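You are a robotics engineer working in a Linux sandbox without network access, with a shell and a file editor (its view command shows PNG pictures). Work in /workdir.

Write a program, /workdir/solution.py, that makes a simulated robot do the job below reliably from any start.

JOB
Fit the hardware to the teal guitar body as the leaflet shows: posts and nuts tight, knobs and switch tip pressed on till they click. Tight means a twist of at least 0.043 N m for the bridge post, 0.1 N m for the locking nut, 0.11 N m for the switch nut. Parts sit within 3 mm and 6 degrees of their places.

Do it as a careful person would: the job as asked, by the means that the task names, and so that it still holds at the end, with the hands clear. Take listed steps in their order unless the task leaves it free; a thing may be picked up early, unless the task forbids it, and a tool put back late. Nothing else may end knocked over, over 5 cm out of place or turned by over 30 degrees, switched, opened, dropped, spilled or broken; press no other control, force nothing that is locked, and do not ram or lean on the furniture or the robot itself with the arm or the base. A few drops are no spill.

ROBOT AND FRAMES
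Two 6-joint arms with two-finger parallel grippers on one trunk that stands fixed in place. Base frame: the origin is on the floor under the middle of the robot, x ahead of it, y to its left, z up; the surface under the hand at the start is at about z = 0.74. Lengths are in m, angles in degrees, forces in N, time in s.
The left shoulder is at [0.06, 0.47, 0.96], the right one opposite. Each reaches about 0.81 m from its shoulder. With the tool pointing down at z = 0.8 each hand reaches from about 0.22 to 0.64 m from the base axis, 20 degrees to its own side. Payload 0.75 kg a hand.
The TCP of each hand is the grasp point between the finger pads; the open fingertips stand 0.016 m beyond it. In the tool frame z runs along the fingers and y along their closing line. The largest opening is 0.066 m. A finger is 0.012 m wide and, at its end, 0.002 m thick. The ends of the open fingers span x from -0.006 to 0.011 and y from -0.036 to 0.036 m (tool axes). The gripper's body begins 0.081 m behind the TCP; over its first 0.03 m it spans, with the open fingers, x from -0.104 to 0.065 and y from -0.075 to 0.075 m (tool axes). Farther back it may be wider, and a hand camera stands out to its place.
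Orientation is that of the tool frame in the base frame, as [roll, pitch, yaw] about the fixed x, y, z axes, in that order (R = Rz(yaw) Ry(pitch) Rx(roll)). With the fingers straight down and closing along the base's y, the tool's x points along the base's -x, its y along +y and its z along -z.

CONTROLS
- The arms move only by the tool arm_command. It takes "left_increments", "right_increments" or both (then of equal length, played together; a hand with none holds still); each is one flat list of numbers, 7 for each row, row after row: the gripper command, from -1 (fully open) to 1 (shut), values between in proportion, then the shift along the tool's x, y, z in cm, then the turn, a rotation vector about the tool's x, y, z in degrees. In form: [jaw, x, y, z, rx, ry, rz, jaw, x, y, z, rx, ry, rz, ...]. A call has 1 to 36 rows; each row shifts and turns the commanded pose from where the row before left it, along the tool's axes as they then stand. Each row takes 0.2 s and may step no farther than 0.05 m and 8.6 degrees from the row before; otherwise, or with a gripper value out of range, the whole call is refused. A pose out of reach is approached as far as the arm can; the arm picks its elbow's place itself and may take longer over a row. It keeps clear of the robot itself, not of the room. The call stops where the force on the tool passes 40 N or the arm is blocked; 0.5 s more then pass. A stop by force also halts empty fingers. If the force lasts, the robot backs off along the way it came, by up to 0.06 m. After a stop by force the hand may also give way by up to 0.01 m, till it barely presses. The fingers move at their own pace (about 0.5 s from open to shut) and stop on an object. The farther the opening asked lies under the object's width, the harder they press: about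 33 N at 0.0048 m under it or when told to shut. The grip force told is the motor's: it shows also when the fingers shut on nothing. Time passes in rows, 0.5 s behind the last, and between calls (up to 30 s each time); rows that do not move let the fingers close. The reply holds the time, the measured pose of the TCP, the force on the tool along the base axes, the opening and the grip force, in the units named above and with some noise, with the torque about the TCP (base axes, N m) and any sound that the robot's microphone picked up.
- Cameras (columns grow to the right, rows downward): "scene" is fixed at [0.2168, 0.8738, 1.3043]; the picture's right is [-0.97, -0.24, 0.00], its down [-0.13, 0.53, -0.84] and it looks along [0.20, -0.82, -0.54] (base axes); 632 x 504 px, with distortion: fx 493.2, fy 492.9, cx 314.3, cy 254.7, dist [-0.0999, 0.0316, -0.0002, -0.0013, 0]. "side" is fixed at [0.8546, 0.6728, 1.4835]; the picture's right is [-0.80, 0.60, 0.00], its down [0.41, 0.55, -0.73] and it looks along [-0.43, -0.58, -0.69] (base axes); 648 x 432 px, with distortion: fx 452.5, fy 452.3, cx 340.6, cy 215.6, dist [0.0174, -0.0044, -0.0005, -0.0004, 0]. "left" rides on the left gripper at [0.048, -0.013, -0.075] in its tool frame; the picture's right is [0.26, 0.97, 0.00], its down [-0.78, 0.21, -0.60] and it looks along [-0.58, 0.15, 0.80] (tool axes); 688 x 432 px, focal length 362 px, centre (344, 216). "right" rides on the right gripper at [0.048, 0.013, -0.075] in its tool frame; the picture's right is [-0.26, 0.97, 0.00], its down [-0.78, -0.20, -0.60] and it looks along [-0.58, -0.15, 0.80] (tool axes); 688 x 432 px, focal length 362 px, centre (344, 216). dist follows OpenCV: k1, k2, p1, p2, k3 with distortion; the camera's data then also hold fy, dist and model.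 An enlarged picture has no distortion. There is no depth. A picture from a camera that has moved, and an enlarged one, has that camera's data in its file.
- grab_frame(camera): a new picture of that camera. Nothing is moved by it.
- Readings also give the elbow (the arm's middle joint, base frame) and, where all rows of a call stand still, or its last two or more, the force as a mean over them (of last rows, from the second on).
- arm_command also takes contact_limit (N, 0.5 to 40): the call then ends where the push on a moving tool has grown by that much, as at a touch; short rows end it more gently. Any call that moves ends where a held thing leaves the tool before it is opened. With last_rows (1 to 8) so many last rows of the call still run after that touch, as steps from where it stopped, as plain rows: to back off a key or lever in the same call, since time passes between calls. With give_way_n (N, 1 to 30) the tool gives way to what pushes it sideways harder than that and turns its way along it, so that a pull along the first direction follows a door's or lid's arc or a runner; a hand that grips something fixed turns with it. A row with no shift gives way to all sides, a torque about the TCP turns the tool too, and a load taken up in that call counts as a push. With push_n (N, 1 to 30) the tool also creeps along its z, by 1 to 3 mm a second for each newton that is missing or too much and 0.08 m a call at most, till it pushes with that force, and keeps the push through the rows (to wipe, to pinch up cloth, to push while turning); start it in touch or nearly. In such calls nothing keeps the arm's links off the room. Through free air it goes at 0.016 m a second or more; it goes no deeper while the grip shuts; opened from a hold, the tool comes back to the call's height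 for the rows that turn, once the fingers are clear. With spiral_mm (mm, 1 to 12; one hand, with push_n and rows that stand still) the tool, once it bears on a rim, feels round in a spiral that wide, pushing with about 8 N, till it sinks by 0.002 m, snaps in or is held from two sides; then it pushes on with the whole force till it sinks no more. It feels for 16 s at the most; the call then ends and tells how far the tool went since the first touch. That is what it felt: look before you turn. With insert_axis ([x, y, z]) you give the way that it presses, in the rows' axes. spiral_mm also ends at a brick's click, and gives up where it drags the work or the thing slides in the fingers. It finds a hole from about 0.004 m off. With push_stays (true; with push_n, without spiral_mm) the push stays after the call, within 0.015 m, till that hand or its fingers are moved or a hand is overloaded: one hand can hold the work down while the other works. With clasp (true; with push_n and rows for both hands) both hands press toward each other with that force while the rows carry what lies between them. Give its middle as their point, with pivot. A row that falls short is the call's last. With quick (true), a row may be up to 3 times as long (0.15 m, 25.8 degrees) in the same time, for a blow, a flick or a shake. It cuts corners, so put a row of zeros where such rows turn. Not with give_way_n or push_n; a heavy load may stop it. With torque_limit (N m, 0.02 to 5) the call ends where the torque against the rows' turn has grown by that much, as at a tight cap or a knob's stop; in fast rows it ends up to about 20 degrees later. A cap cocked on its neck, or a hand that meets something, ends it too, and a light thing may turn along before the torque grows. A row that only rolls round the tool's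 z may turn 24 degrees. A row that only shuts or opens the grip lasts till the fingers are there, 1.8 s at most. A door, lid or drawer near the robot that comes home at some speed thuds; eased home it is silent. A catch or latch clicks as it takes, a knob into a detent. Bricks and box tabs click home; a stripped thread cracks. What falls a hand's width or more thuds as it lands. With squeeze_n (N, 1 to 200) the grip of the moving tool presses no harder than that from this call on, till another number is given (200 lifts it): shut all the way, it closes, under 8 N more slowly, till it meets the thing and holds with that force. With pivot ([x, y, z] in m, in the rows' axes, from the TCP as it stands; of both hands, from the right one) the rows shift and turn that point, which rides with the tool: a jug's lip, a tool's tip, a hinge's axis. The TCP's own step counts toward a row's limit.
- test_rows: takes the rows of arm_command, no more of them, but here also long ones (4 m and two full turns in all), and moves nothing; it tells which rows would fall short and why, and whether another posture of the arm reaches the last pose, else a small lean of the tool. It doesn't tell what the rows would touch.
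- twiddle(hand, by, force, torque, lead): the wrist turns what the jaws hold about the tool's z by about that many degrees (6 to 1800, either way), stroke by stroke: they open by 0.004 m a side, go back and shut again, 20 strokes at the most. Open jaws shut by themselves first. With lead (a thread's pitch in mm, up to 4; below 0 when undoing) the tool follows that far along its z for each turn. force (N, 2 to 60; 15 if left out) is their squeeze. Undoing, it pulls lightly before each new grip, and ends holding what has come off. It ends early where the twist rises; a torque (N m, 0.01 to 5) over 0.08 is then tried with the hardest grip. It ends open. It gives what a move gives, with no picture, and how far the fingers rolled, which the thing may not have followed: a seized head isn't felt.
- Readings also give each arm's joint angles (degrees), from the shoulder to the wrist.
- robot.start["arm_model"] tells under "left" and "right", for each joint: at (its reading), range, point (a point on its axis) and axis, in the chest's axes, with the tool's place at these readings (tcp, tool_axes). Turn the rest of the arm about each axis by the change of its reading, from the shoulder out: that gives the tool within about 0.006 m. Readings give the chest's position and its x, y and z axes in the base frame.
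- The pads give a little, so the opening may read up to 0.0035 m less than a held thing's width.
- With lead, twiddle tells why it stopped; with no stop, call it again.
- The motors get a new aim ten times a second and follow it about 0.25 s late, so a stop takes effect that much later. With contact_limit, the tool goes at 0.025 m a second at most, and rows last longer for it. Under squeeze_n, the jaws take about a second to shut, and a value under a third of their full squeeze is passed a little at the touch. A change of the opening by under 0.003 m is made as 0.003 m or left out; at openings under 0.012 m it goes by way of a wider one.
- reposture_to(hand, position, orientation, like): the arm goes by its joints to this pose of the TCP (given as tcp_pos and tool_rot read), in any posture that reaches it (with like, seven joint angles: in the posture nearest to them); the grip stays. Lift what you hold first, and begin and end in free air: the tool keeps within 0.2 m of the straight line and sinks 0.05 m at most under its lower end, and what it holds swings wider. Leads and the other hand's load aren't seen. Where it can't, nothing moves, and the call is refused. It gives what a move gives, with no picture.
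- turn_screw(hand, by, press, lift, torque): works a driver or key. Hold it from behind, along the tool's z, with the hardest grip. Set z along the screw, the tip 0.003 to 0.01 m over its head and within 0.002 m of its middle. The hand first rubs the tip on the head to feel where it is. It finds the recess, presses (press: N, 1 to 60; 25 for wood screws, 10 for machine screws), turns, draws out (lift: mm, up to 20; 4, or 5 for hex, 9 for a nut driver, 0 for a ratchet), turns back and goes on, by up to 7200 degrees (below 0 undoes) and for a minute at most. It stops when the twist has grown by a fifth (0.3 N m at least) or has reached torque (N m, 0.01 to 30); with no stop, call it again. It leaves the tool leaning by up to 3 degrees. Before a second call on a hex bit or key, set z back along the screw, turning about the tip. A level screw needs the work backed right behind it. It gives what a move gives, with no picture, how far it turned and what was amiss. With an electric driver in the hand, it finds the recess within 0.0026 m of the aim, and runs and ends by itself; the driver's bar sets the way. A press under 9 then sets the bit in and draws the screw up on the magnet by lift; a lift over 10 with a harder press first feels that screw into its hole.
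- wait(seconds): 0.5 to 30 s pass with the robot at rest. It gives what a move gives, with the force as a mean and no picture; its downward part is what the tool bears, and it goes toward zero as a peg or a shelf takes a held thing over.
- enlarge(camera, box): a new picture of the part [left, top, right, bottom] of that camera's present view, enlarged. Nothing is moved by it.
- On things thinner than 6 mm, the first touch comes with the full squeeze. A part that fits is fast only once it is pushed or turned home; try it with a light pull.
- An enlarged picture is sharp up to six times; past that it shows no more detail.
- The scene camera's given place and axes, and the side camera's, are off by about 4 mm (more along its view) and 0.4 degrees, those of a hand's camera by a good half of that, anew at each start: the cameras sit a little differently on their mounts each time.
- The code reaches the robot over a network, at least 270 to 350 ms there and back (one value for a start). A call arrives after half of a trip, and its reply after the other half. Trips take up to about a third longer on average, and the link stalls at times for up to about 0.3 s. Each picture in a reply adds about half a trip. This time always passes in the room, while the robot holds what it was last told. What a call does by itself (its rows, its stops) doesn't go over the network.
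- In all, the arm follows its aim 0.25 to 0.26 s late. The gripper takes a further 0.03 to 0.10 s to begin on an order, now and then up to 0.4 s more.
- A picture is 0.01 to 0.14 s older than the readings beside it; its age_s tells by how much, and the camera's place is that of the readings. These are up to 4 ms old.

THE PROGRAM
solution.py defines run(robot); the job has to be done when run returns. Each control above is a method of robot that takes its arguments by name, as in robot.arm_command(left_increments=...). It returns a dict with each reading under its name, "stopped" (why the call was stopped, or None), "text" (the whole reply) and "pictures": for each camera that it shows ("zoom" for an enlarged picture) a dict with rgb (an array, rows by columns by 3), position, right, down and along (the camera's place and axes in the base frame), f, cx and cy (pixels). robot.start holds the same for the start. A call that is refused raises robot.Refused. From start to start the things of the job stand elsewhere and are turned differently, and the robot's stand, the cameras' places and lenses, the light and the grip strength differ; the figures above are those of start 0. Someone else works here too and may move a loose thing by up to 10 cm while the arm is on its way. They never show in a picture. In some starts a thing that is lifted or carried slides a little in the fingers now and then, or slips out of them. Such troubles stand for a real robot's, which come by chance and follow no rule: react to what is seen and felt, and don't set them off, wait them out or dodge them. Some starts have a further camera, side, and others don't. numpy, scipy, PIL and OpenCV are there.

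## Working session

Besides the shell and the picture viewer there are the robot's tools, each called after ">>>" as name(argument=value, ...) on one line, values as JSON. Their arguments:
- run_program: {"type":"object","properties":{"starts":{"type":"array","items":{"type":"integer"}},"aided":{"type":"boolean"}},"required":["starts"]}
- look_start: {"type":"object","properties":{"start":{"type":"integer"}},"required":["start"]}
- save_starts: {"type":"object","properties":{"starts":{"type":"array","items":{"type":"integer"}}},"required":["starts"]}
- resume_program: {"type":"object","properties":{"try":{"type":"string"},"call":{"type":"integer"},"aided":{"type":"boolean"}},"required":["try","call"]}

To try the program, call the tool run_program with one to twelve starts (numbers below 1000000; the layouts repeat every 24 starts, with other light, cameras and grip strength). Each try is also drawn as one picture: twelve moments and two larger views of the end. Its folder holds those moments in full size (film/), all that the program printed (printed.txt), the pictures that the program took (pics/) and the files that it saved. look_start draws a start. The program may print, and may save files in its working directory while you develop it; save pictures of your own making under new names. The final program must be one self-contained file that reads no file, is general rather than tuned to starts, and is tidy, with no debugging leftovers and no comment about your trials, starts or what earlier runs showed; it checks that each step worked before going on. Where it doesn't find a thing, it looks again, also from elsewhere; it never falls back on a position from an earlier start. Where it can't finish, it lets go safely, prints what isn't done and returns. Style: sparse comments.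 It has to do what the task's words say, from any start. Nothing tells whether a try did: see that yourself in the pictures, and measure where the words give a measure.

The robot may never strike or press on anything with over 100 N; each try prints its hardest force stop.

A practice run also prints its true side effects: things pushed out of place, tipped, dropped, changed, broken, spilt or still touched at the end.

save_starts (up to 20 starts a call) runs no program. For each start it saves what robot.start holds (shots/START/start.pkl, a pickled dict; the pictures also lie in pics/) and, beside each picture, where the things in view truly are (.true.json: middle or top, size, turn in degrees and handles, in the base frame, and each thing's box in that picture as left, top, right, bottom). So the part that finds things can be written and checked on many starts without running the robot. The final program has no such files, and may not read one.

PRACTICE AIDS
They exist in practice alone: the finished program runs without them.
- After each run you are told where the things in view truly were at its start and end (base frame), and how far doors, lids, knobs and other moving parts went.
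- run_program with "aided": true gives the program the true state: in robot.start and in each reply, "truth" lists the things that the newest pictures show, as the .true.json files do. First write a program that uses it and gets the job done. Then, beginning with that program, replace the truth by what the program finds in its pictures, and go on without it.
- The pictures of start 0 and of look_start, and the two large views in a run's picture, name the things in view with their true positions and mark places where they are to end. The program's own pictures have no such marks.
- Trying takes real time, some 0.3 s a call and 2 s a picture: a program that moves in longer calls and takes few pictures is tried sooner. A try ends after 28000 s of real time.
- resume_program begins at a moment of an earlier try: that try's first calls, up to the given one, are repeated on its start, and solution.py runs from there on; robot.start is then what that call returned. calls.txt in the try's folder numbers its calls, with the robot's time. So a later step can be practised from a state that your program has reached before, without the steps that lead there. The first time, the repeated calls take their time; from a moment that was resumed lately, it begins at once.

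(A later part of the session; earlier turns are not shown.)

>>> run_program(starts=[4,7,16,18], aided=true)

```text
start 4: the program ran to its end; ended at 538 s after 284 calls; force stops 0; side effects: none; picture: runs/035_start4/film.png
truly, at the start (base frame, m): covered pickup middle [0.298, -0.294, 0.753], turned -83.0 degrees; pickup ring middle [0.328, -0.524, 0.744], turned -75.0 degrees; brass spacer middle [0.253, 0.182, 0.744], turned 52.0 degrees; covered pickup middle [0.417, -0.303, 0.753], turned -85.0 degrees; pickup ring middle [0.322, -0.392, 0.744], turned 153.0 degrees; brass spacer middle [0.264, 0.365, 0.744], turned -129.0 degrees; bridge middle [0.517, -0.491, 0.746], turned 122.0 degrees; tailpiece middle [0.421, -0.532, 0.747], turned -164.0 degrees; switch washer middle [0.435, 0.264, 0.759], turned -90.0 degrees; finger guard middle [0.55, -0.348, 0.755], turned -99.0 degrees; bridge post middle [0.356, 0.214, 0.748], turned 178.0 degrees; locking nut middle [0.499, 0.22, 0.746], turned 21.0 degrees; bridge post middle [0.566, 0.214, 0.748], turned 179.0 degrees; locking nut middle [0.512, 0.379, 0.756], turned 26.0 degrees; control knob middle [0.689, 0.341, 0.747], turned -45.0 degrees; control knob middle [0.339, 0.299, 0.757], turned 77.0 degrees
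truly, at the end (base frame, m): covered pickup middle [0.441, -0.117, 0.791], turned -90.0 degrees; pickup ring middle [0.439, -0.02, 0.794], turned 90.0 degrees; brass spacer middle [0.253, 0.182, 0.744], turned 52.0 degrees; covered pickup middle [0.439, -0.02, 0.791], turned 90.0 degrees; pickup ring middle [0.44, -0.118, 0.794], turned 90.0 degrees; brass spacer middle [0.264, 0.365, 0.744], turned -129.0 degrees; bridge middle [0.517, -0.491, 0.746], turned 122.0 degrees; tailpiece middle [0.421, -0.532, 0.747], turned -164.0 degrees; switch washer middle [0.435, 0.264, 0.759], turned -90.0 degrees; finger guard middle [0.365, -0.084, 0.799], turned -90.0 degrees; bridge post middle [0.356, 0.214, 0.748], turned 178.0 degrees; locking nut middle [0.499, 0.22, 0.746], turned 21.0 degrees; bridge post middle [0.566, 0.214, 0.748], turned 179.0 degrees; locking nut middle [0.512, 0.379, 0.756], turned 26.0 degrees; control knob middle [0.689, 0.341, 0.747], turned -45.0 degrees; control knob middle [0.339, 0.299, 0.757], turned 77.0 degrees

start 7: the program ran to its end; ended at 344 s after 178 calls; force stops 0; side effects: none; picture: runs/035_start7/film.png
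truly, at the start (base frame, m): covered pickup middle [0.359, -0.239, 0.753], turned -64.0 degrees; pickup ring middle [0.527, -0.258, 0.744], turned -78.0 degrees; brass spacer middle [0.362, 0.337, 0.754], turned -36.0 degrees; covered pickup middle [0.347, -0.334, 0.753], turned 87.0 degrees; pickup ring middle [0.552, -0.362, 0.744], turned -178.0 degrees; brass spacer middle [0.654, 0.324, 0.744], turned 127.0 degrees; bridge middle [0.395, -0.412, 0.746], turned 68.0 degrees; tailpiece middle [0.49, -0.413, 0.747], turned -168.0 degrees; switch washer middle [0.485, 0.314, 0.759], turned -90.0 degrees; finger guard middle [0.644, -0.365, 0.755], turned -73.0 degrees; bridge post middle [0.572, 0.382, 0.758], turned 141.0 degrees; locking nut middle [0.571, 0.445, 0.756], turned -114.0 degrees; bridge post middle [0.383, 0.381, 0.758], turned -132.0 degrees; locking nut middle [0.748, 0.252, 0.746], turned -85.0 degrees; control knob middle [0.689, 0.398, 0.747], turned 17.0 degrees; control knob middle [0.311, 0.324, 0.747], turned -94.0 degrees
truly, at the end (base frame, m): covered pickup middle [0.49, -0.068, 0.791], turned 90.0 degrees; pickup ring middle [0.527, -0.258, 0.744], turned -78.0 degrees; brass spacer middle [0.362, 0.337, 0.754], turned -36.0 degrees; covered pickup middle [0.49, 0.03, 0.791], turned -90.0 degrees; pickup ring middle [0.491, 0.031, 0.794], turned -90.0 degrees; brass spacer middle [0.654, 0.324, 0.744], turned 127.0 degrees; bridge middle [0.395, -0.412, 0.746], turned 68.0 degrees; tailpiece middle [0.49, -0.413, 0.747], turned -168.0 degrees; switch washer middle [0.485, 0.314, 0.759], turned -90.0 degrees; finger guard middle [0.644, -0.365, 0.755], turned -73.0 degrees; bridge post middle [0.572, 0.382, 0.758], turned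 141.0 degrees; locking nut middle [0.571, 0.445, 0.756], turned -114.0 degrees; bridge post middle [0.383, 0.381, 0.758], turned -132.0 degrees; locking nut middle [0.748, 0.252, 0.746], turned -85.0 degrees; control knob middle [0.689, 0.398, 0.747], turned 17.0 degrees; control knob middle [0.311, 0.324, 0.747], turned -94.0 degrees

start 16: the program ran to its end; ended at 383 s after 194 calls; force stops 1, the hardest at 45 N; side effects: none; picture: runs/035_start16/film.png
truly, at the start (base frame, m): covered pickup middle [0.525, -0.399, 0.753], turned 22.0 degrees; pickup ring middle [0.493, -0.282, 0.744], turned 117.0 degrees; brass spacer middle [0.344, 0.393, 0.754], turned 101.0 degrees; covered pickup middle [0.403, -0.242, 0.753], turned -170.0 degrees; pickup ring middle [0.334, -0.276, 0.744], turned -174.0 degrees; brass spacer middle [0.382, 0.325, 0.754], turned 14.0 degrees; bridge middle [0.695, -0.33, 0.746], turned -160.0 degrees; tailpiece middle [0.351, -0.44, 0.747], turned -162.0 degrees; switch washer middle [0.485, 0.314, 0.759], turned -90.0 degrees; finger guard middle [0.61, -0.303, 0.755], turned -85.0 degrees; bridge post middle [0.614, 0.439, 0.758], turned -48.0 degrees; locking nut middle [0.325, 0.43, 0.746], turned -177.0 degrees; bridge post middle [0.674, 0.351, 0.748], turned -13.0 degrees; locking nut middle [0.325, 0.303, 0.746], turned -106.0 degrees; control knob middle [0.432, 0.394, 0.757], turned -13.0 degrees; control knob middle [0.588, 0.309, 0.757], turned -30.0 degrees
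truly, at the end (base frame, m): covered pickup middle [0.489, -0.069, 0.791], turned 90.0 degrees; pickup ring middle [0.493, -0.282, 0.744], turned 117.0 degrees; brass spacer middle [0.344, 0.393, 0.754], turned 101.0 degrees; covered pickup middle [0.49, 0.029, 0.791], turned 90.0 degrees; pickup ring middle [0.49, 0.029, 0.794], turned 90.0 degrees; brass spacer middle [0.382, 0.325, 0.754], turned 14.0 degrees; bridge middle [0.695, -0.33, 0.746], turned -160.0 degrees; tailpiece middle [0.351, -0.44, 0.747], turned -162.0 degrees; switch washer middle [0.485, 0.314, 0.759], turned -90.0 degrees; finger guard middle [0.415, -0.033, 0.799], turned -91.0 degrees; bridge post middle [0.614, 0.439, 0.758], turned -48.0 degrees; locking nut middle [0.325, 0.43, 0.746], turned -177.0 degrees; bridge post middle [0.674, 0.351, 0.748], turned -13.0 degrees; locking nut middle [0.325, 0.303, 0.746], turned -106.0 degrees; control knob middle [0.432, 0.394, 0.757], turned -13.0 degrees; control knob middle [0.588, 0.309, 0.757], turned -30.0 degrees
the pickup ring is not where it was; trying again

start 18: the program ran to its end; ended at 423 s after 230 calls; force stops 0; side effects: none; picture: runs/035_start18/film.png
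truly, at the start (base frame, m): covered pickup middle [0.429, -0.407, 0.753], turned -52.0 degrees; pickup ring middle [0.62, -0.554, 0.744], turned 64.0 degrees; brass spacer middle [0.348, 0.25, 0.754], turned 2.0 degrees; covered pickup middle [0.433, -0.512, 0.753], turned -34.0 degrees; pickup ring middle [0.545, -0.371, 0.744], turned -163.0 degrees; brass spacer middle [0.507, 0.354, 0.754], turned -22.0 degrees; bridge middle [0.336, -0.485, 0.746], turned -96.0 degrees; tailpiece middle [0.33, -0.564, 0.747], turned -176.0 degrees; switch washer middle [0.485, 0.214, 0.759], turned -90.0 degrees; finger guard middle [0.71, -0.403, 0.755], turned -84.0 degrees; bridge post middle [0.527, 0.276, 0.758], turned 3.0 degrees; locking nut middle [0.577, 0.249, 0.756], turned 66.0 degrees; bridge post middle [0.464, 0.391, 0.747], turned -140.0 degrees; locking nut middle [0.66, 0.187, 0.746], turned -62.0 degrees; control knob middle [0.341, 0.215, 0.757], turned -157.0 degrees; control knob middle [0.428, 0.288, 0.757], turned -57.0 degrees
truly, at the end (base frame, m): covered pickup middle [0.49, -0.168, 0.791], turned -91.0 degrees; pickup ring middle [0.62, -0.554, 0.744], turned 64.0 degrees; brass spacer middle [0.348, 0.25, 0.754], turned 2.0 degrees; covered pickup middle [0.49, -0.07, 0.791], turned 91.0 degrees; pickup ring middle [0.49, -0.07, 0.794], turned -89.0 degrees; brass spacer middle [0.507, 0.354, 0.754], turned -22.0 degrees; bridge middle [0.336, -0.485, 0.746], turned -96.0 degrees; tailpiece middle [0.33, -0.564, 0.747], turned -176.0 degrees; switch washer middle [0.485, 0.214, 0.759], turned -90.0 degrees; finger guard middle [0.71, -0.403, 0.755], turned -84.0 degrees; bridge post middle [0.527, 0.276, 0.758], turned 3.0 degrees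; locking nut middle [0.577, 0.249, 0.756], turned 66.0 degrees; bridge post middle [0.464, 0.391, 0.747], turned -140.0 degrees; locking nut middle [0.66, 0.187, 0.746], turned -62.0 degrees; control knob middle [0.341, 0.215, 0.757], turned -157.0 degrees; control knob middle [0.428, 0.288, 0.757], turned -57.0 degrees
the arm was stopped on its way; trying again
```

```bash
cd /workdir; for n in 4 7 16 18; do echo == $n; grep "RESULT\|>>\|TROUBLE\|Error\|Traceback" runs/035_start$n/out.txt | cut -c1-220; tail -4 runs/035_start$n/out.txt | cut -c1-200; tail -5 runs/035_start$n/printed.txt | cut -c1-200; done
```

```text
== 4
[150 243s] RESULT displaced [('bridge', 7), ('pickup ring', 11)] expected [11, 7]
[162 263s] RESULT displaced [('pickup ring', 11), ('bridge', 7)] expected [11, 7]
[174 281s] RESULT displaced [('bridge', 7), ('pickup ring', 11)] expected [11, 7]
[177 290s]    >> arm_command right hand out of reach, approached as far as the arm can: row 11 (row 11: joint 2 at its end (1 is at the shoulder); short by 0.006 m and 0.0 degrees)
[179 297s]    >> arm_command right hand out of reach, approached as far as the arm can: row 21 (row 21: joint 2 at its end (1 is at the shoulder); short by 0.004 m and 0.0 degrees)
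[183 309s]    >> arm_command right hand out of reach, approached as far as the arm can: row 20 (row 20: joint 2 at its end (1 is at the shoulder); short by 0.005 m and 0.0 degrees)
[185 313s]    >> arm_command right hand out of reach, approached as far as the arm can: row 12 (row 12: joint 2 at its end (1 is at the shoulder); short by 0.005 m and 0.0 degrees)
[187 317s]    >> arm_command right hand out of reach, approached as far as the arm can: row 9 (row 9: joint 2 at its end (1 is at the shoulder); short by 0.003 m and 0.0 degrees)
[190 322s]    >> arm_command right hand out of reach, approached as far as the arm can: row 5 (row 5: joint 2 at its end (1 is at the shoulder); short by 0.004 m and 0.0 degrees)
[201 339s] RESULT touch [-0.84 -0.56 -0.  ]
[278 528s] RESULT refit ok 189
[283 533s] RESULT displaced [] expected none
[283 533s]   spot 0s (P[ 442.4 -122.3  789.2] tilt 0.0 yaw -0.8, 0.7283) s73 was P[ 443.3 -123.   789.1] tilt 0.0 yaw -0.8
[283 533s] displaced 5s () 
[283 533s] RESULT displaced [] expected none
[284 538s] travel 5s  right q[  5. -10.  95.  -0.  85.  -0.] open 66.0 sq 0
== 7
[113 200s] RESULT displaced [('pickup ring', 11), ('finger guard', 12), ('bridge', 7)] expected [11, 12, 7]
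[129 224s] RESULT displaced [('pickup ring', 11), ('bridge', 7), ('finger guard', 12)] expected [11, 12, 7]
[144 248s] RESULT displaced [('bridge', 7), ('finger guard', 12), ('pickup ring', 11)] expected [11, 12, 7]
[148 264s]    >> arm_command right hand out of reach, approached as far as the arm can: row 12 (row 12: joint 2 at its end (1 is at the shoulder); short by 0.008 m and 0.0 degrees)
[151 272s]    >> arm_command right hand out of reach, approached as far as the arm can: row 20 (row 20: joint 2 at its end (1 is at the shoulder); short by 0.005 m and 0.0 degrees)
[153 277s]    >> arm_command right hand out of reach, approached as far as the arm can: row 16 (row 16: joint 2 at its end (1 is at the shoulder); short by 0.005 m and 0.0 degrees)
[155 282s]    >> arm_command right hand out of reach, approached as far as the arm can: row 15 (row 15: joint 2 at its end (1 is at the shoulder); short by 0.004 m and 0.0 degrees)
[157 287s]    >> arm_command right hand out of reach, approached as far as the arm can: row 14 (row 14: joint 2 at its end (1 is at the shoulder); short by 0.004 m and 0.0 degrees)
[159 291s]    >> arm_command right hand out of reach, approached as far as the arm can: row 11 (row 11: joint 2 at its end (1 is at the shoulder); short by 0.004 m and 0.0 degrees)
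[161 296s]    >> arm_command right hand out of reach, approached as far as the arm can: row 10 (row 10: joint 2 at its end (1 is at the shoulder); short by 0.004 m and 0.0 degrees)
[178 344s]   home TROUBLE the hand did not get there
[178 344s] touch_down TROUBLE the hand did not get there
[178 344s] Traceback (most recent call last):
  File "solution.py", line 1990, in home
    raise Trouble('the hand did not get there')
<run_path>.Trouble: the hand did not get there

== 16
[65 116s]   pick TROUBLE the pickup ring is not where it was
[164 325s] RESULT displaced [('pickup ring', 11), ('bridge', 7)] expected [11, 7]
[177 345s] RESULT displaced [('bridge', 7), ('pickup ring', 11)] expected [11, 7]
[189 365s] RESULT displaced [('pickup ring', 11), ('bridge', 7)] expected [11, 7]
[193 382s]    >> arm_command right hand out of reach, approached as far as the arm can: row 24 (row 24: joint 2 at its end (1 is at the shoulder); short by 0.005 m and 0.0 degrees) | stops so far: 1, the hardest at 45 N 
[194 383s]    >> reposture_to stops so far: 1, the hardest at 45 N
[194 383s] home TROUBLE the hand was stopped
[194 383s] Traceback (most recent call last):
  File "solution.py", line 30, in require
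    raise Trouble(complaint)
<run_path>.Trouble: the hand was stopped

the pickup ring is not where it was; trying again
== 18
[15 27s]    >> arm_command heard: thud | stopped in row 7 (right hand): the held thing left the tool; the commanded pose is now the measured one
[16 28s]         travel TROUBLE the arm was stopped on its way
[16 28s]       aim_by TROUBLE the arm was stopped on its way
[16 28s]     put TROUBLE the arm was stopped on its way
[16 28s]   set_down TROUBLE the arm was stopped on its way
[176 323s] RESULT displaced [('bridge', 7), ('finger guard', 12), ('pickup ring', 11)] expected [11, 12, 7]
[190 346s] RESULT displaced [('pickup ring', 11), ('bridge', 7), ('finger guard', 12)] expected [11, 12, 7]
[205 371s] RESULT displaced [('bridge', 7), ('finger guard', 12), ('pickup ring', 11)] expected [11, 12, 7]
[208 383s]    >> arm_command right hand out of reach, approached as far as the arm can: row 15 (row 15: joint 2 at its end (1 is at the shoulder); short by 0.005 m and 0.0 degrees)
[212 393s]    >> arm_command right hand out of reach, approached as far as the arm can: row 10 (row 10: joint 2 at its end (1 is at the shoulder); short by 0.004 m and 0.0 degrees)
[230 423s]   home TROUBLE the hand did not get there
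[230 423s] touch_down TROUBLE the hand did not get there
[230 423s] Traceback (most recent call last):
  File "solution.py", line 1990, in home
    raise Trouble('the hand did not get there')
<run_path>.Trouble: the hand did not get there

the arm was stopped on its way; trying again
```

```bash
cd /workdir; for n in 4 18; do echo == $n; grep -B24 "touch_down" runs/035_start$n/out.txt | tail -25 | sed 's/  */ /g' | cut -c1-160; done; grep -n "def nudge" -A32 src/p1_core.py
```

```text
== 4
[179 297s] >> arm_command right hand out of reach, approached as far as the arm can: row 21 (row 21: joint 2 at its end (1 is at the shoulder); short by 0.004 m
[180 298s] nudge [27.71 48.32 33.96] got [ 6.19 11.27 1.05] strain [-0.24 -0.46 0.6 ] F [2.3 4.6 4.2]
[181 302s] nudge [21.52 37.05 32.91] got [5.02 9.36 0.86] strain [ -1.29 -2.16 -19.38] F [-0.2 -0.6 12.8]
[181 302s] home 15s miss [16.5 27.68 32.05]
[182 304s] bear 2.0 got [-11.63 -19.5 10.78] z 807.8 turn [13.66 -6.89 0.08] F [ 1.3 2.1 -1.6] lead [-0.36 -0.95 -3.46 0.12 1.56 0.19]
[183 309s] >> arm_command right hand out of reach, approached as far as the arm can: row 20 (row 20: joint 2 at its end (1 is at the shoulder); short by 0.005 m
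[184 310s] nudge [28.14 47.18 7. ] got [ 10.76 16.4 -10.19] strain [0. 0. 0.] F [0.7 1. 1.1]
[185 313s] >> arm_command right hand out of reach, approached as far as the arm can: row 12 (row 12: joint 2 at its end (1 is at the shoulder); short by 0.005 m
[186 314s] nudge [17.38 30.78 7. ] got [ 6.45 12.07 2.25] strain [0.08 0.15 0.08] F [-3. -6.4 -0.3]
[187 317s] >> arm_command right hand out of reach, approached as far as the arm can: row 9 (row 9: joint 2 at its end (1 is at the shoulder); short by 0.003 m a
[188 318s] nudge [10.93 18.71 7. ] got [ 3.78 7.28 -0.24] strain [0. 0. 0.] F [3.1 5.2 0.6]
[189 320s] nudge [ 7.16 11.43 7. ] got [1.98 3.67 4.58] strain [ 0.45 1. -7.4 ] F [-3.7 -8. 2.6]
[190 322s] >> arm_command right hand out of reach, approached as far as the arm can: row 5 (row 5: joint 2 at its end (1 is at the shoulder); short by 0.004 m a
[191 323s] nudge [5.17 7.76 7. ] got [ 0.82 1.89 -4.08] strain [-0.03 -0.02 2.01] F [-0.2 -3. -0.4]
[192 325s] nudge [4.35 5.87 7. ] got [0.89 1.32 3.03] strain [1.25 2.59 3.86] F [-2.1 -4.2 0.9]
[193 327s] nudge [3.47 4.55 7. ] got [ 1.01 1.12 -2.88] strain [1.18 1.62 4.82] F [1.4 4. 5. ]
[194 329s] nudge [2.45 3.44 7. ] got [-0.55 -1.4 1.19] strain [2.21 4.66 9.84] F [ 0.1 -0.1 0. ]
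[196 332s] nudge [2.24 3.3 7. ] got [ 0.72 3.06 -0.53] strain [-0.33 -0.67 -2.79] F [-0.3 -0.5 1.5]
[197 333s] nudge [1.52 0.24 7. ] got [ 1.16 -1.08 12.06] strain [-0.66 -1.26 -7.54] F [-0.4 -0.2 0.7]
[198 335s] nudge [0.36 1.32 4.96] got [ 0.16 1. 10.76] strain [ -1.14 -0.84 -13.66] F [-1.1 -2.2 2.7]
[199 336s] nudge [ 0.21 0.32 -4.83] got [ -0.62 -0.5 -10.32] strain [-0.15 0.52 -5.74] F [-2.3 -3.8 1.6]
[200 338s] nudge [0.82 0.83 4.74] got [-1.1 -0.65 2.89] strain [ 0.61 1.33 -5.44] F [-3.2 -8.8 1.7]
[201 339s] nudge [1.92 1.48 2.59] got [1.08 0.92 3.09] strain [ 0.34 -0.48 -15.27] F [-5.5 -9.6 2.3]
[201 339s] home 35s miss [ 0.84 0.56 -0.5 ]
[201 339s] touch_down 36s 
== 18
[216 401s] nudge [4.65 7.86 7. ] got [1. 1.52 0.06] strain [ -2.55 -3.42 -33.22] F [-3. -4.9 17.8]
[218 404s] nudge [3.18 4.62 7. ] got [ 1.04 1.77 -5.56] strain [ 0.86 0.61 -2.54] F [-3. -5.4 6.9]
[219 405s] nudge [2.15 2.85 7. ] got [0.48 0.87 0.26] strain [ 0.42 -0.33 -2.96] F [-2.4 -4. 6.1]
[220 407s] nudge [1.67 1.98 7. ] got [ 0.15 0.08 -0.07] strain [ 0.04 -0.16 -3.37] F [ 0.2 -0.5 8.2]
[220 407s] nudge [1.51 1.9 7. ] got [0. 0. 0.] strain [ 0.04 -0.16 -3.37] F [ 0.2 -0.5 8.2]
[221 409s] nudge [1.51 1.9 7. ] got [-1.49 -2.01 -0.4 ] strain [1. 1.02 4.78] F [-2. -3.3 2.1]
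[222 410s] nudge [3. 3.91 7. ] got [ 2.12 3.55 27.12] strain [ -0.07 -1. -15.92] F [ -7.2 -10. 2.9]
[223 412s] nudge [0.88 0.36 4.18] got [ -2.25 -3. -14.05] strain [3.02 2.84 4.67] F [0.6 1.9 0.4]
[225 415s] nudge [4.77 6.24 7. ] got [0.56 0.91 4.52] strain [2.81 4.49 7.22] F [-3.4 -5.4 -0.4]
[227 418s] nudge [4.22 5.38 7. ] got [ 4.12 5.51 21.52] strain [ -1.39 -2.14 -14.96] F [-0.6 -2.4 3. ]
[228 419s] nudge [ 0.1 -0.13 4.62] got [-2.51 -3.6 -9.53] strain [ 0.77 1.27 -1.41] F [-5.3 -6.5 0.9]
[229 421s] nudge [2.61 3.47 7. ] got [ 1.95 3.26 24.31] strain [ -0.76 -1.13 -18.74] F [-3.4 -5.2 4.2]
[230 423s] nudge [ 0.66 0.21 -9.54] got [-0.71 -0.69 -9.7 ] strain [-0.25 -0.35 -9.58] F [-0.1 -1.2 1.6]
[230 423s] home TROUBLE the hand did not get there
[230 423s] touch_down TROUBLE the hand did not get there
[230 423s] Traceback (most recent call last):
 File "solution.py", line 2614, in run
 main(robot)
 ~~~~^^^^^^^
 File "solution.py", line 2794, in main
 approach(arm, goal + UP * 0.02, world.obstacles()); home(arm, PAD, goal @ PAD, -UP, 0, 1.2 * MM); touch_down(arm, goal)
 ~~~~~~~~~~^^^^^^^^^^^
 File "solution.py", line 2657, in g
 r = f(*a, **k)
 File "solution.py", line 2172, in touch_down
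343:    def nudge(self, point, shift, way, gain=0.5, give=1.5 * MM):
344-        """Shifts a point of the tool without turning the aim, which keeps the robot's own solver steady.
345-
346-        The three big joints are aimed through their dead bands; along way the point may miss by about give."""
347-        J = self.jacobian(self.aim)
348-        follow = np.vstack([np.eye(3), -np.linalg.solve(J[3:, 3:], J[3:, :3])])
349-        J = self.leverage(self.q, point)
350-        weight = (np.eye(3) - np.outer(way, way)) / (0.3 * MM) + np.outer(way, way) / give
351-        down, up = self.lags(self.q)[:, :3]
352-        lead = np.clip((self.aim - self.q)[:3], down, up)
353-        steps, best = np.arange(-60, 61) / 60 * (rad(2.2) + 4 * norm(shift)), np.zeros(3)
354-        for joints in ([0], [1, 2], [0], [1, 2]):
355-            aims = np.tile(best, (len(steps) ** len(joints), 1))
356-            aims[:, joints] = np.stack(np.meshgrid(*[steps] * len(joints)), -1).reshape(-1, len(joints))
357-            dq = aims @ follow.T
358-            dq[:, :3] = lead + aims - np.clip(lead + aims, down, up)
359-            doubt = (aims - dq[:, :3]) / (up - down) * (0.3 + 1.2 * (dq[:, :3] != 0))
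360-            best = aims[(np.sum(((dq @ J.T - shift) @ weight) ** 2, 1) + np.sum(doubt ** 2 * (0.5, 4, 1.5), 1)).argmin()]
361-        if best.any():
362-            before, aim = self.q, self.inverse(Pose(self.forward(self.aim + follow @ best).p, self.forward(self.aim).R))
363-            require(not self.play(np.linspace(self.aim, aim, 3 + int(norm(shift) / (3 * MM)))[1:])['stopped'], 'the hand was stopped')
364-            self.learn(before, gain)
365-
366-    def grip(self, opening, **options):
367-        return self.play([opening, self.aim], **options)
368-
369-    def look(self, at=None, half=0., at_load=False):
370-        """A picture from the hand camera, enlarged to half a height of half round the point at."""
371-        if at is None:
372-            data = self.bot.call('grab_frame', camera=self.side)['pictures'][self.side]
373-        else:
374-            c = (self.tool() @ self.eye()).inv @ at
375-            c[2] = max(c[2], 0.03)
```

>>> run_program(starts=[4,18], aided=true)

```text
start 4: the program ran to its end; ended at 55 s after 36 calls; force stops 0; side effects: none; picture: runs/036_start4/film.png
truly, at the start (base frame, m): covered pickup middle [0.298, -0.294, 0.753], turned -83.0 degrees; pickup ring middle [0.328, -0.524, 0.744], turned -75.0 degrees; brass spacer middle [0.253, 0.182, 0.744], turned 52.0 degrees; covered pickup middle [0.417, -0.303, 0.753], turned -85.0 degrees; pickup ring middle [0.322, -0.392, 0.744], turned 153.0 degrees; brass spacer middle [0.264, 0.365, 0.744], turned -129.0 degrees; bridge middle [0.517, -0.491, 0.746], turned 122.0 degrees; tailpiece middle [0.421, -0.532, 0.747], turned -164.0 degrees; switch washer middle [0.435, 0.264, 0.759], turned -90.0 degrees; finger guard middle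 [0.55, -0.348, 0.755], turned -99.0 degrees; bridge post middle [0.356, 0.214, 0.748], turned 178.0 degrees; locking nut middle [0.499, 0.22, 0.746], turned 21.0 degrees; bridge post middle [0.566, 0.214, 0.748], turned 179.0 degrees; locking nut middle [0.512, 0.379, 0.756], turned 26.0 degrees; control knob middle [0.689, 0.341, 0.747], turned -45.0 degrees; control knob middle [0.339, 0.299, 0.757], turned 77.0 degrees
truly, at the end (base frame, m): covered pickup middle [0.298, -0.294, 0.753], turned -83.0 degrees; pickup ring middle [0.328, -0.524, 0.744], turned -75.0 degrees; brass spacer middle [0.253, 0.182, 0.744], turned 52.0 degrees; covered pickup middle [0.417, -0.303, 0.753], turned -85.0 degrees; pickup ring middle [0.322, -0.392, 0.744], turned 153.0 degrees; brass spacer middle [0.264, 0.365, 0.744], turned -129.0 degrees; bridge middle [0.517, -0.491, 0.746], turned 122.0 degrees; tailpiece middle [0.421, -0.532, 0.747], turned -164.0 degrees; switch washer middle [0.435, 0.264, 0.759], turned -90.0 degrees; finger guard middle [0.55, -0.348, 0.755], turned -99.0 degrees; bridge post middle [0.356, 0.214, 0.748], turned 178.0 degrees; locking nut middle [0.499, 0.22, 0.746], turned 21.0 degrees; bridge post middle [0.566, 0.214, 0.748], turned 179.0 degrees; locking nut middle [0.512, 0.379, 0.756], turned 26.0 degrees; control knob middle [0.689, 0.341, 0.747], turned -45.0 degrees; control knob middle [0.339, 0.299, 0.757], turned 77.0 degrees

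start 18: the program ran to its end; ended at 63 s after 40 calls; force stops 0; side effects: none; picture: runs/036_start18/film.png
truly, at the start (base frame, m): covered pickup middle [0.429, -0.407, 0.753], turned -52.0 degrees; pickup ring middle [0.62, -0.554, 0.744], turned 64.0 degrees; brass spacer middle [0.348, 0.25, 0.754], turned 2.0 degrees; covered pickup middle [0.433, -0.512, 0.753], turned -34.0 degrees; pickup ring middle [0.545, -0.371, 0.744], turned -163.0 degrees; brass spacer middle [0.507, 0.354, 0.754], turned -22.0 degrees; bridge middle [0.336, -0.485, 0.746], turned -96.0 degrees; tailpiece middle [0.33, -0.564, 0.747], turned -176.0 degrees; switch washer middle [0.485, 0.214, 0.759], turned -90.0 degrees; finger guard middle [0.71, -0.403, 0.755], turned -84.0 degrees; bridge post middle [0.527, 0.276, 0.758], turned 3.0 degrees; locking nut middle [0.577, 0.249, 0.756], turned 66.0 degrees; bridge post middle [0.464, 0.391, 0.747], turned -140.0 degrees; locking nut middle [0.66, 0.187, 0.746], turned -62.0 degrees; control knob middle [0.341, 0.215, 0.757], turned -157.0 degrees; control knob middle [0.428, 0.288, 0.757], turned -57.0 degrees
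truly, at the end (base frame, m): covered pickup middle [0.429, -0.407, 0.753], turned -52.0 degrees; pickup ring middle [0.62, -0.554, 0.744], turned 64.0 degrees; brass spacer middle [0.348, 0.25, 0.754], turned 2.0 degrees; covered pickup middle [0.433, -0.512, 0.753], turned -34.0 degrees; pickup ring middle [0.545, -0.371, 0.744], turned -163.0 degrees; brass spacer middle [0.507, 0.354, 0.754], turned -22.0 degrees; bridge middle [0.336, -0.485, 0.746], turned -96.0 degrees; tailpiece middle [0.33, -0.564, 0.747], turned -176.0 degrees; switch washer middle [0.485, 0.214, 0.759], turned -90.0 degrees; finger guard middle [0.71, -0.403, 0.755], turned -84.0 degrees; bridge post middle [0.527, 0.276, 0.758], turned 3.0 degrees; locking nut middle [0.577, 0.249, 0.756], turned 66.0 degrees; bridge post middle [0.464, 0.391, 0.747], turned -140.0 degrees; locking nut middle [0.66, 0.187, 0.746], turned -62.0 degrees; control knob middle [0.341, 0.215, 0.757], turned -157.0 degrees; control knob middle [0.428, 0.288, 0.757], turned -57.0 degrees
```

```bash
cd /workdir; for n in 4 18; do echo == $n; grep "RESULT\|>>\|TROUBLE\|bear" runs/036_start$n/out.txt | sed 's/ turn.*//' | cut -c1-150; done; sed -n 135,270p src/p8_plan.py
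```

```text
== 4
[11 19s]           bear 2.0 got [-0.86 -1.07 -2.61] z 816.1
[15 25s] RESULT touch [-0.44 -0.27  0.55]
[16 26s] RESULT after grip [-0.89 -0.48  0.6 ]
[23 36s]           bear 2.0 got [1.44 0.61 0.37] z 820.0
[23 36s] RESULT touch [2.16 1.4  0.94]
[24 37s] RESULT after grip [2.25 1.4  1.03]
[29 44s]           bear 2.0 got [ 1.43 -0.06 -2.76] z 815.1
[34 51s] RESULT touch [-0.31 -0.51 -0.  ]
[35 52s] RESULT after grip [-0.33 -0.62 -0.05]
== 18
[9 17s]           bear 2.0 got [-1.59 -1.64 -2.33] z 817.0
[10 18s]           bear 2.0 got [ 0.43 -1.71 -0.55] z 816.5
[20 32s] RESULT touch [-0.82 -0.61 -1.25]
[21 33s] RESULT after grip [-1.83 -0.42 -2.63]
[27 43s]           bear 2.0 got [-1.02  0.27 -1.86] z 817.4
[28 44s]           bear 2.0 got [-0.25  0.2  -0.21] z 817.2
[28 44s] RESULT touch [-1.27  0.89 -1.88]
[29 45s] RESULT after grip [-1.49  0.87 -1.89]
[34 52s]           bear 2.0 got [-0.78 -1.2  -3.23] z 815.8
[38 58s] RESULT touch [-1.1  -0.22  0.69]
[39 59s] RESULT after grip [-1.09 -0.31  0.78]
        return pose
    return Pose(pose.p, about(2, rad(bearing(pose.axis))) @ about(1, rad(angle_between(pose.axis, UP))))


def stances(kind, pose):
    """All poses in which a part looks the same, in the order of a clockwise turn."""
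    found = [squared(kind, pose @ side) @ kind.spins for side in kind.sides]
    return Pose(np.vstack([f[:].p for f in found]), np.vstack([f.R for f in found]))


def finger_gap(obstacles, heights, tools, opening, points=FINGERTIP):
    aside = tools.R[..., 1] * np.reshape(opening, (-1, 1)) / 2
    return np.minimum(*[obstacles.gap(heights, tools + side * aside, points * MM * (1, side, 1)) for side in (-1, 1)])


def rate(arm, obstacles, kind, pose, holds, drop=0.3 * MM):
    """For each stance of a part and each hold, a cost that is endless where it can't be done, and the joint angles.

    The fingertips may keep the hand up by drop."""
    tools = stances(kind, pose)[:, None] @ holds.hands
    q, lean, slant = arm.solve(tools), angle_between(tools.axis, -UP), deg(np.arcsin(np.clip(abs(tools.R[..., 2, 1]), 0, 1)))
    room, cost, slack, drop = arm.room(q), np.full(lean.shape, np.inf), holds.slack, np.broadcast_to(drop, holds.costs.shape)
    excess = np.max([3 - room, 32 - deg(q[..., 2]), lean - 54, slant - 32, deg(abs(q[..., 3])) - 100], 0)
    able = (excess < slack) & (room > -1)
    for i in np.array_split(np.argwhere(able), 1 + able.sum() // 500) if able.any() else ():
        i = tuple(i.T)
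        tips = np.minimum(*[finger_gap(obstacles, obstacles.close, tools[i], holds.widths[i[1]] + more) for more in (0, 5 * MM)])
        free = tips > -drop[i[1]]
        if not free.any():
            continue
        i, tips = tuple(k[free] for k in i), tips[free]
        opening = holds.widths[i[1]] + 5 * MM
        hand = np.minimum(obstacles.gap(obstacles.wide, tools[i], HAND), finger_gap(obstacles, obstacles.wide, tools[i], opening, FINGER[8:]))
        hand += slack[i[1]] / 2 * MM - np.minimum(tips, 0)
        snug = finger_gap(obstacles, obstacles.near, tools[i], opening + 2 * MM) < 0.5 * MM
        cost[i] = np.where(hand > 3 * MM, 0.4 * snug + np.clip(1 - tips / (2 * MM), 0, 2) ** 2 + 0.5 * np.clip(1 - hand / 0.012, 0, 1), np.inf)
    strain = np.clip(1.25 - room / 12, 0, 1) + 2.5 * np.clip(1 - (deg(q[..., 2]) - 32) / 25, 0, 1) ** 2 + np.clip(1 - deg(q[..., 4]) / 35, 0, 1)
    return cost + 0.4 * np.maximum(excess, 0) + 0.5 * strain + 0.4 * (lean / 50) ** 2 + slant / 60 + 0.03 * q[..., 5] ** 2, q


def arcs(cost, q):
    """How many degrees a held round part can be turned clockwise from each stance."""
    cost, q = cost.reshape(-1, 360 // SPIN, cost.shape[-1]), q.reshape(-1, 360 // SPIN, *q.shape[1:])
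    link = np.isfinite(cost + np.roll(cost, -1, 1)) & (abs(q - np.roll(q, -1, 1)).max(-1) < rad(35))
    return SPIN * np.cumprod([np.roll(link, -k, 1) for k in range(20)], 0).sum(0).reshape(-1, cost.shape[-1])


def rate_place(arm, obstacles, kind, place, holds):
    """Like rate, with the cost of what has to be done at the place."""
    pose = place.pose + UP * (place.start if place.finish == 'screw' else 0.6 * MM)
    drop = (2 if place.entry and not place.finish else 0.35) + (holds.slack > 3) * (1.2 if place.entry else 8)
    cost, q = rate(arm, obstacles, kind, pose, holds, drop * MM)
    lean = angle_between((stances(kind, place.pose)[:, None] @ holds.hands).axis, -UP)
    if place.finish == 'screw':
        arc = arcs(cost, q)
        cost = np.where(arc >= 75, 0.3 * cost + 100 / np.maximum(arc, 1), np.inf)
    return cost + (lean / (33 if place.finish else 60)) ** 2 * (place.entry > 0) + place.cost


def free_spots(world, obstacles, shape, pose, spare):
    """Points of the bench and the body with flat room for a shape in this attitude."""
    chart = Chart(0, 4 * MM)
    outline = np.round(footprint(shape, Pose(R=pose.R) + pose.p * (1, 1, 0))[:, ::-1] / chart.cell).astype(np.int32) + 25
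    room = cv2.dilate(cv2.fillConvexPoly(np.zeros((51, 51), np.uint8), outline, 1), disc(spare / chart.cell))
    high, low = cv2.dilate(obstacles.near[::4, ::4], room), cv2.erode(world.floor[::4, ::4], room)
    cells = np.argwhere((high - low < MM) & (low > world.table - MM))
    return np.c_[chart.point(cells)[:, :2], low[tuple(cells.T)]]


def stagings(world, obstacles, part, ends, tilts, rng):
    """Places where a part can be set down to be taken anew: within easy reach near the ends of its way, and between the arms."""
    kind, places = part.kind, []
    for tilt in tilts:
        ways = [(yaw, 0.024) for yaw in range(0, 360, 45)] if tilt else [(0, spare) for spare in (0.016, 0.01, 0.004)]
        for yaw, spare in ways if kind.round else [(yaw, 0.008) for yaw in np.arange(0, 360 / kind.turns, 22.5)]:
            pose = lying(kind.shape, tilt, yaw) if kind.round else Pose(R=about(2, rad(yaw)))
            spots = free_spots(world, obstacles, kind.shape, pose, spare)
            far = np.array([norm((spots - arm.shoulder)[:, :2], axis=1) for arm in world.bot.arms])
            luck = 0.03 * norm(spots[:, :2] - rng.uniform((0.3, -0.3), (0.6, 0.3)), axis=1) / 0.1
            for badness in [abs(far.min(0) - 0.43) + 0.5 * norm(spots - X, axis=1) for X in ends] + [far.max(0)] if len(spots) else ():
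                places.append(Place(pose + spots[(badness + luck).argmin()], cost=0.3 * bool(tilt) + 0.001 / spare))
    return places


def cheapest_way(world, part, here, seat, holds, first, rng):
    """For each arm and hold, at the cost first, the cheapest next place and the cost of all the way from there to the seat."""
    kind, obstacles = part.kind, world.obstacles(part)
    sockets = [Place(pose + UP * 2 * MM, 8, [(SOCKET, pose)]) for pose in (world.mat @ Pose(np.array(at) * MM) for at in SOCKETS)
               if kind is POSTS and all(p is part or p.pose is None or norm((p.middle() - pose.p)[:2]) > 0.02 for p in world.parts)]
    places, puts = [], []
    for hops, tilts in enumerate((None, [t for t in kind.rests if t < 60], [t for t in kind.rests if t == 90])):
        more = stagings(world, obstacles, part, (here.p, seat.pose.p), tilts, rng) + sockets * (hops == 1) if hops else [seat]
        places += more
        puts += [[rate_place(arm, obstacles, kind, place, holds).min(0) for arm in world.bot.arms] for place in more]
        values = np.r_[0, np.full(len(places) - 1, np.inf)]
        for _ in range(3):
            onward = (np.array(puts) + values[:, None, None]).min(0)
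            values[1:] = 1 + 0.3 * part.moved ** 2 + (np.array(puts)[1:] + holds.costs + onward).min((1, 2), initial=np.inf)
        totals = np.array(puts) + values[:, None, None] + first
        if totals.min() < 2.2 + 2.3 * hops:
            break
    return np.array(places)[totals.argmin(0)], totals.min(0)


def plan_take(world, part, seat, rng, daring):
    """The best way to take a part up: an arm, the part's stance, the hand's pose on it and the width there.

    An awkward hold serves only to lay the part down better; daring varies the choice."""
    kind, obstacles, arms = part.kind, world.obstacles(part), world.bot.arms
    part.pose = world.resting(kind.shape, part.pose)
    for awkward in (False, True):
        holds = kind.awkward_holds() if awkward else kind.holds
        whim = np.sum((stances(kind, part.pose)[:, None] @ holds.hands).R * unit(rng.normal(size=9)).reshape(3, 3), (2, 3))
        takes = np.array([rate(arm, obstacles, kind, part.pose, holds, MM)[0] + daring * whim for arm in arms])[:, :len(kind.spins.R)]
        totals = takes.min(1) + holds.costs + 0.3 * daring * rng.random(len(holds.costs))
        places = np.full(totals.shape, seat)
        if not awkward and np.isfinite(totals).any():
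            places, totals = cheapest_way(world, part, part.pose, seat, holds, totals, rng)
        if np.isfinite(totals).any():
            a, g = np.unravel_index(totals.argmin(), totals.shape)
            part.stopover, part.patience = None if places[a, g] is seat else places[a, g], 0 if awkward else 3
            return arms[a], stances(kind, part.pose)[takes[a, :, g].argmin()], holds.hands[g], holds.widths[g]


def plan_place(world, arm, seat, rng):
    """Where the held part is to go next, if this hold is still to be used."""
    part, usual = arm.held, arm.held.kind.holds
    if part.patience <= 0:
        return None
    if np.isfinite(rate_place(arm, world.obstacles(), part.kind, part.stopover or seat, part.hold())).any():
        return part.stopover or seat
    holds = Holds(part.hold().group(), usual.group(), slack=np.r_[part.hold().slack, usual.slack])
    first = np.where(np.outer([other is arm for other in world.bot.arms], np.arange(len(holds.costs)) == 0), 0, np.inf)
    places, totals = cheapest_way(world, part, arm.tool() @ part.grip, seat, holds, first, rng)
    if np.isfinite(totals).any():
        return places.flat[totals.argmin()]
```

```bash
cd /workdir; cat src/p*.py > solution.py; rm -rf /tmp/src_037; cp -r src /tmp/src_037; python -m py_compile solution.py && wc -l solution.py; grep -n "open(\|pickle\|say(\|truth" solution.py | head; md5sum solution.py; python -c "print([n%24 for n in (1006,1001,1009,1023,1008)])"; pkill -f rss034; nohup bash -c 'for i in $(seq 1 900); do echo "$(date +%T) $(free -m | awk "/Mem/{print \$3, \$7}") $(ps -eo rss --sort=-rss | sed -n 2,9p | tr -s " \n" " ")"; sleep 20; done' > /tmp/rss037.txt 2>&1 &
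```

```text
2583 solution.py
a6f25ec4ee67fb1a6b02afca7da0a4b6  solution.py
[22, 17, 1, 15, 0]
```

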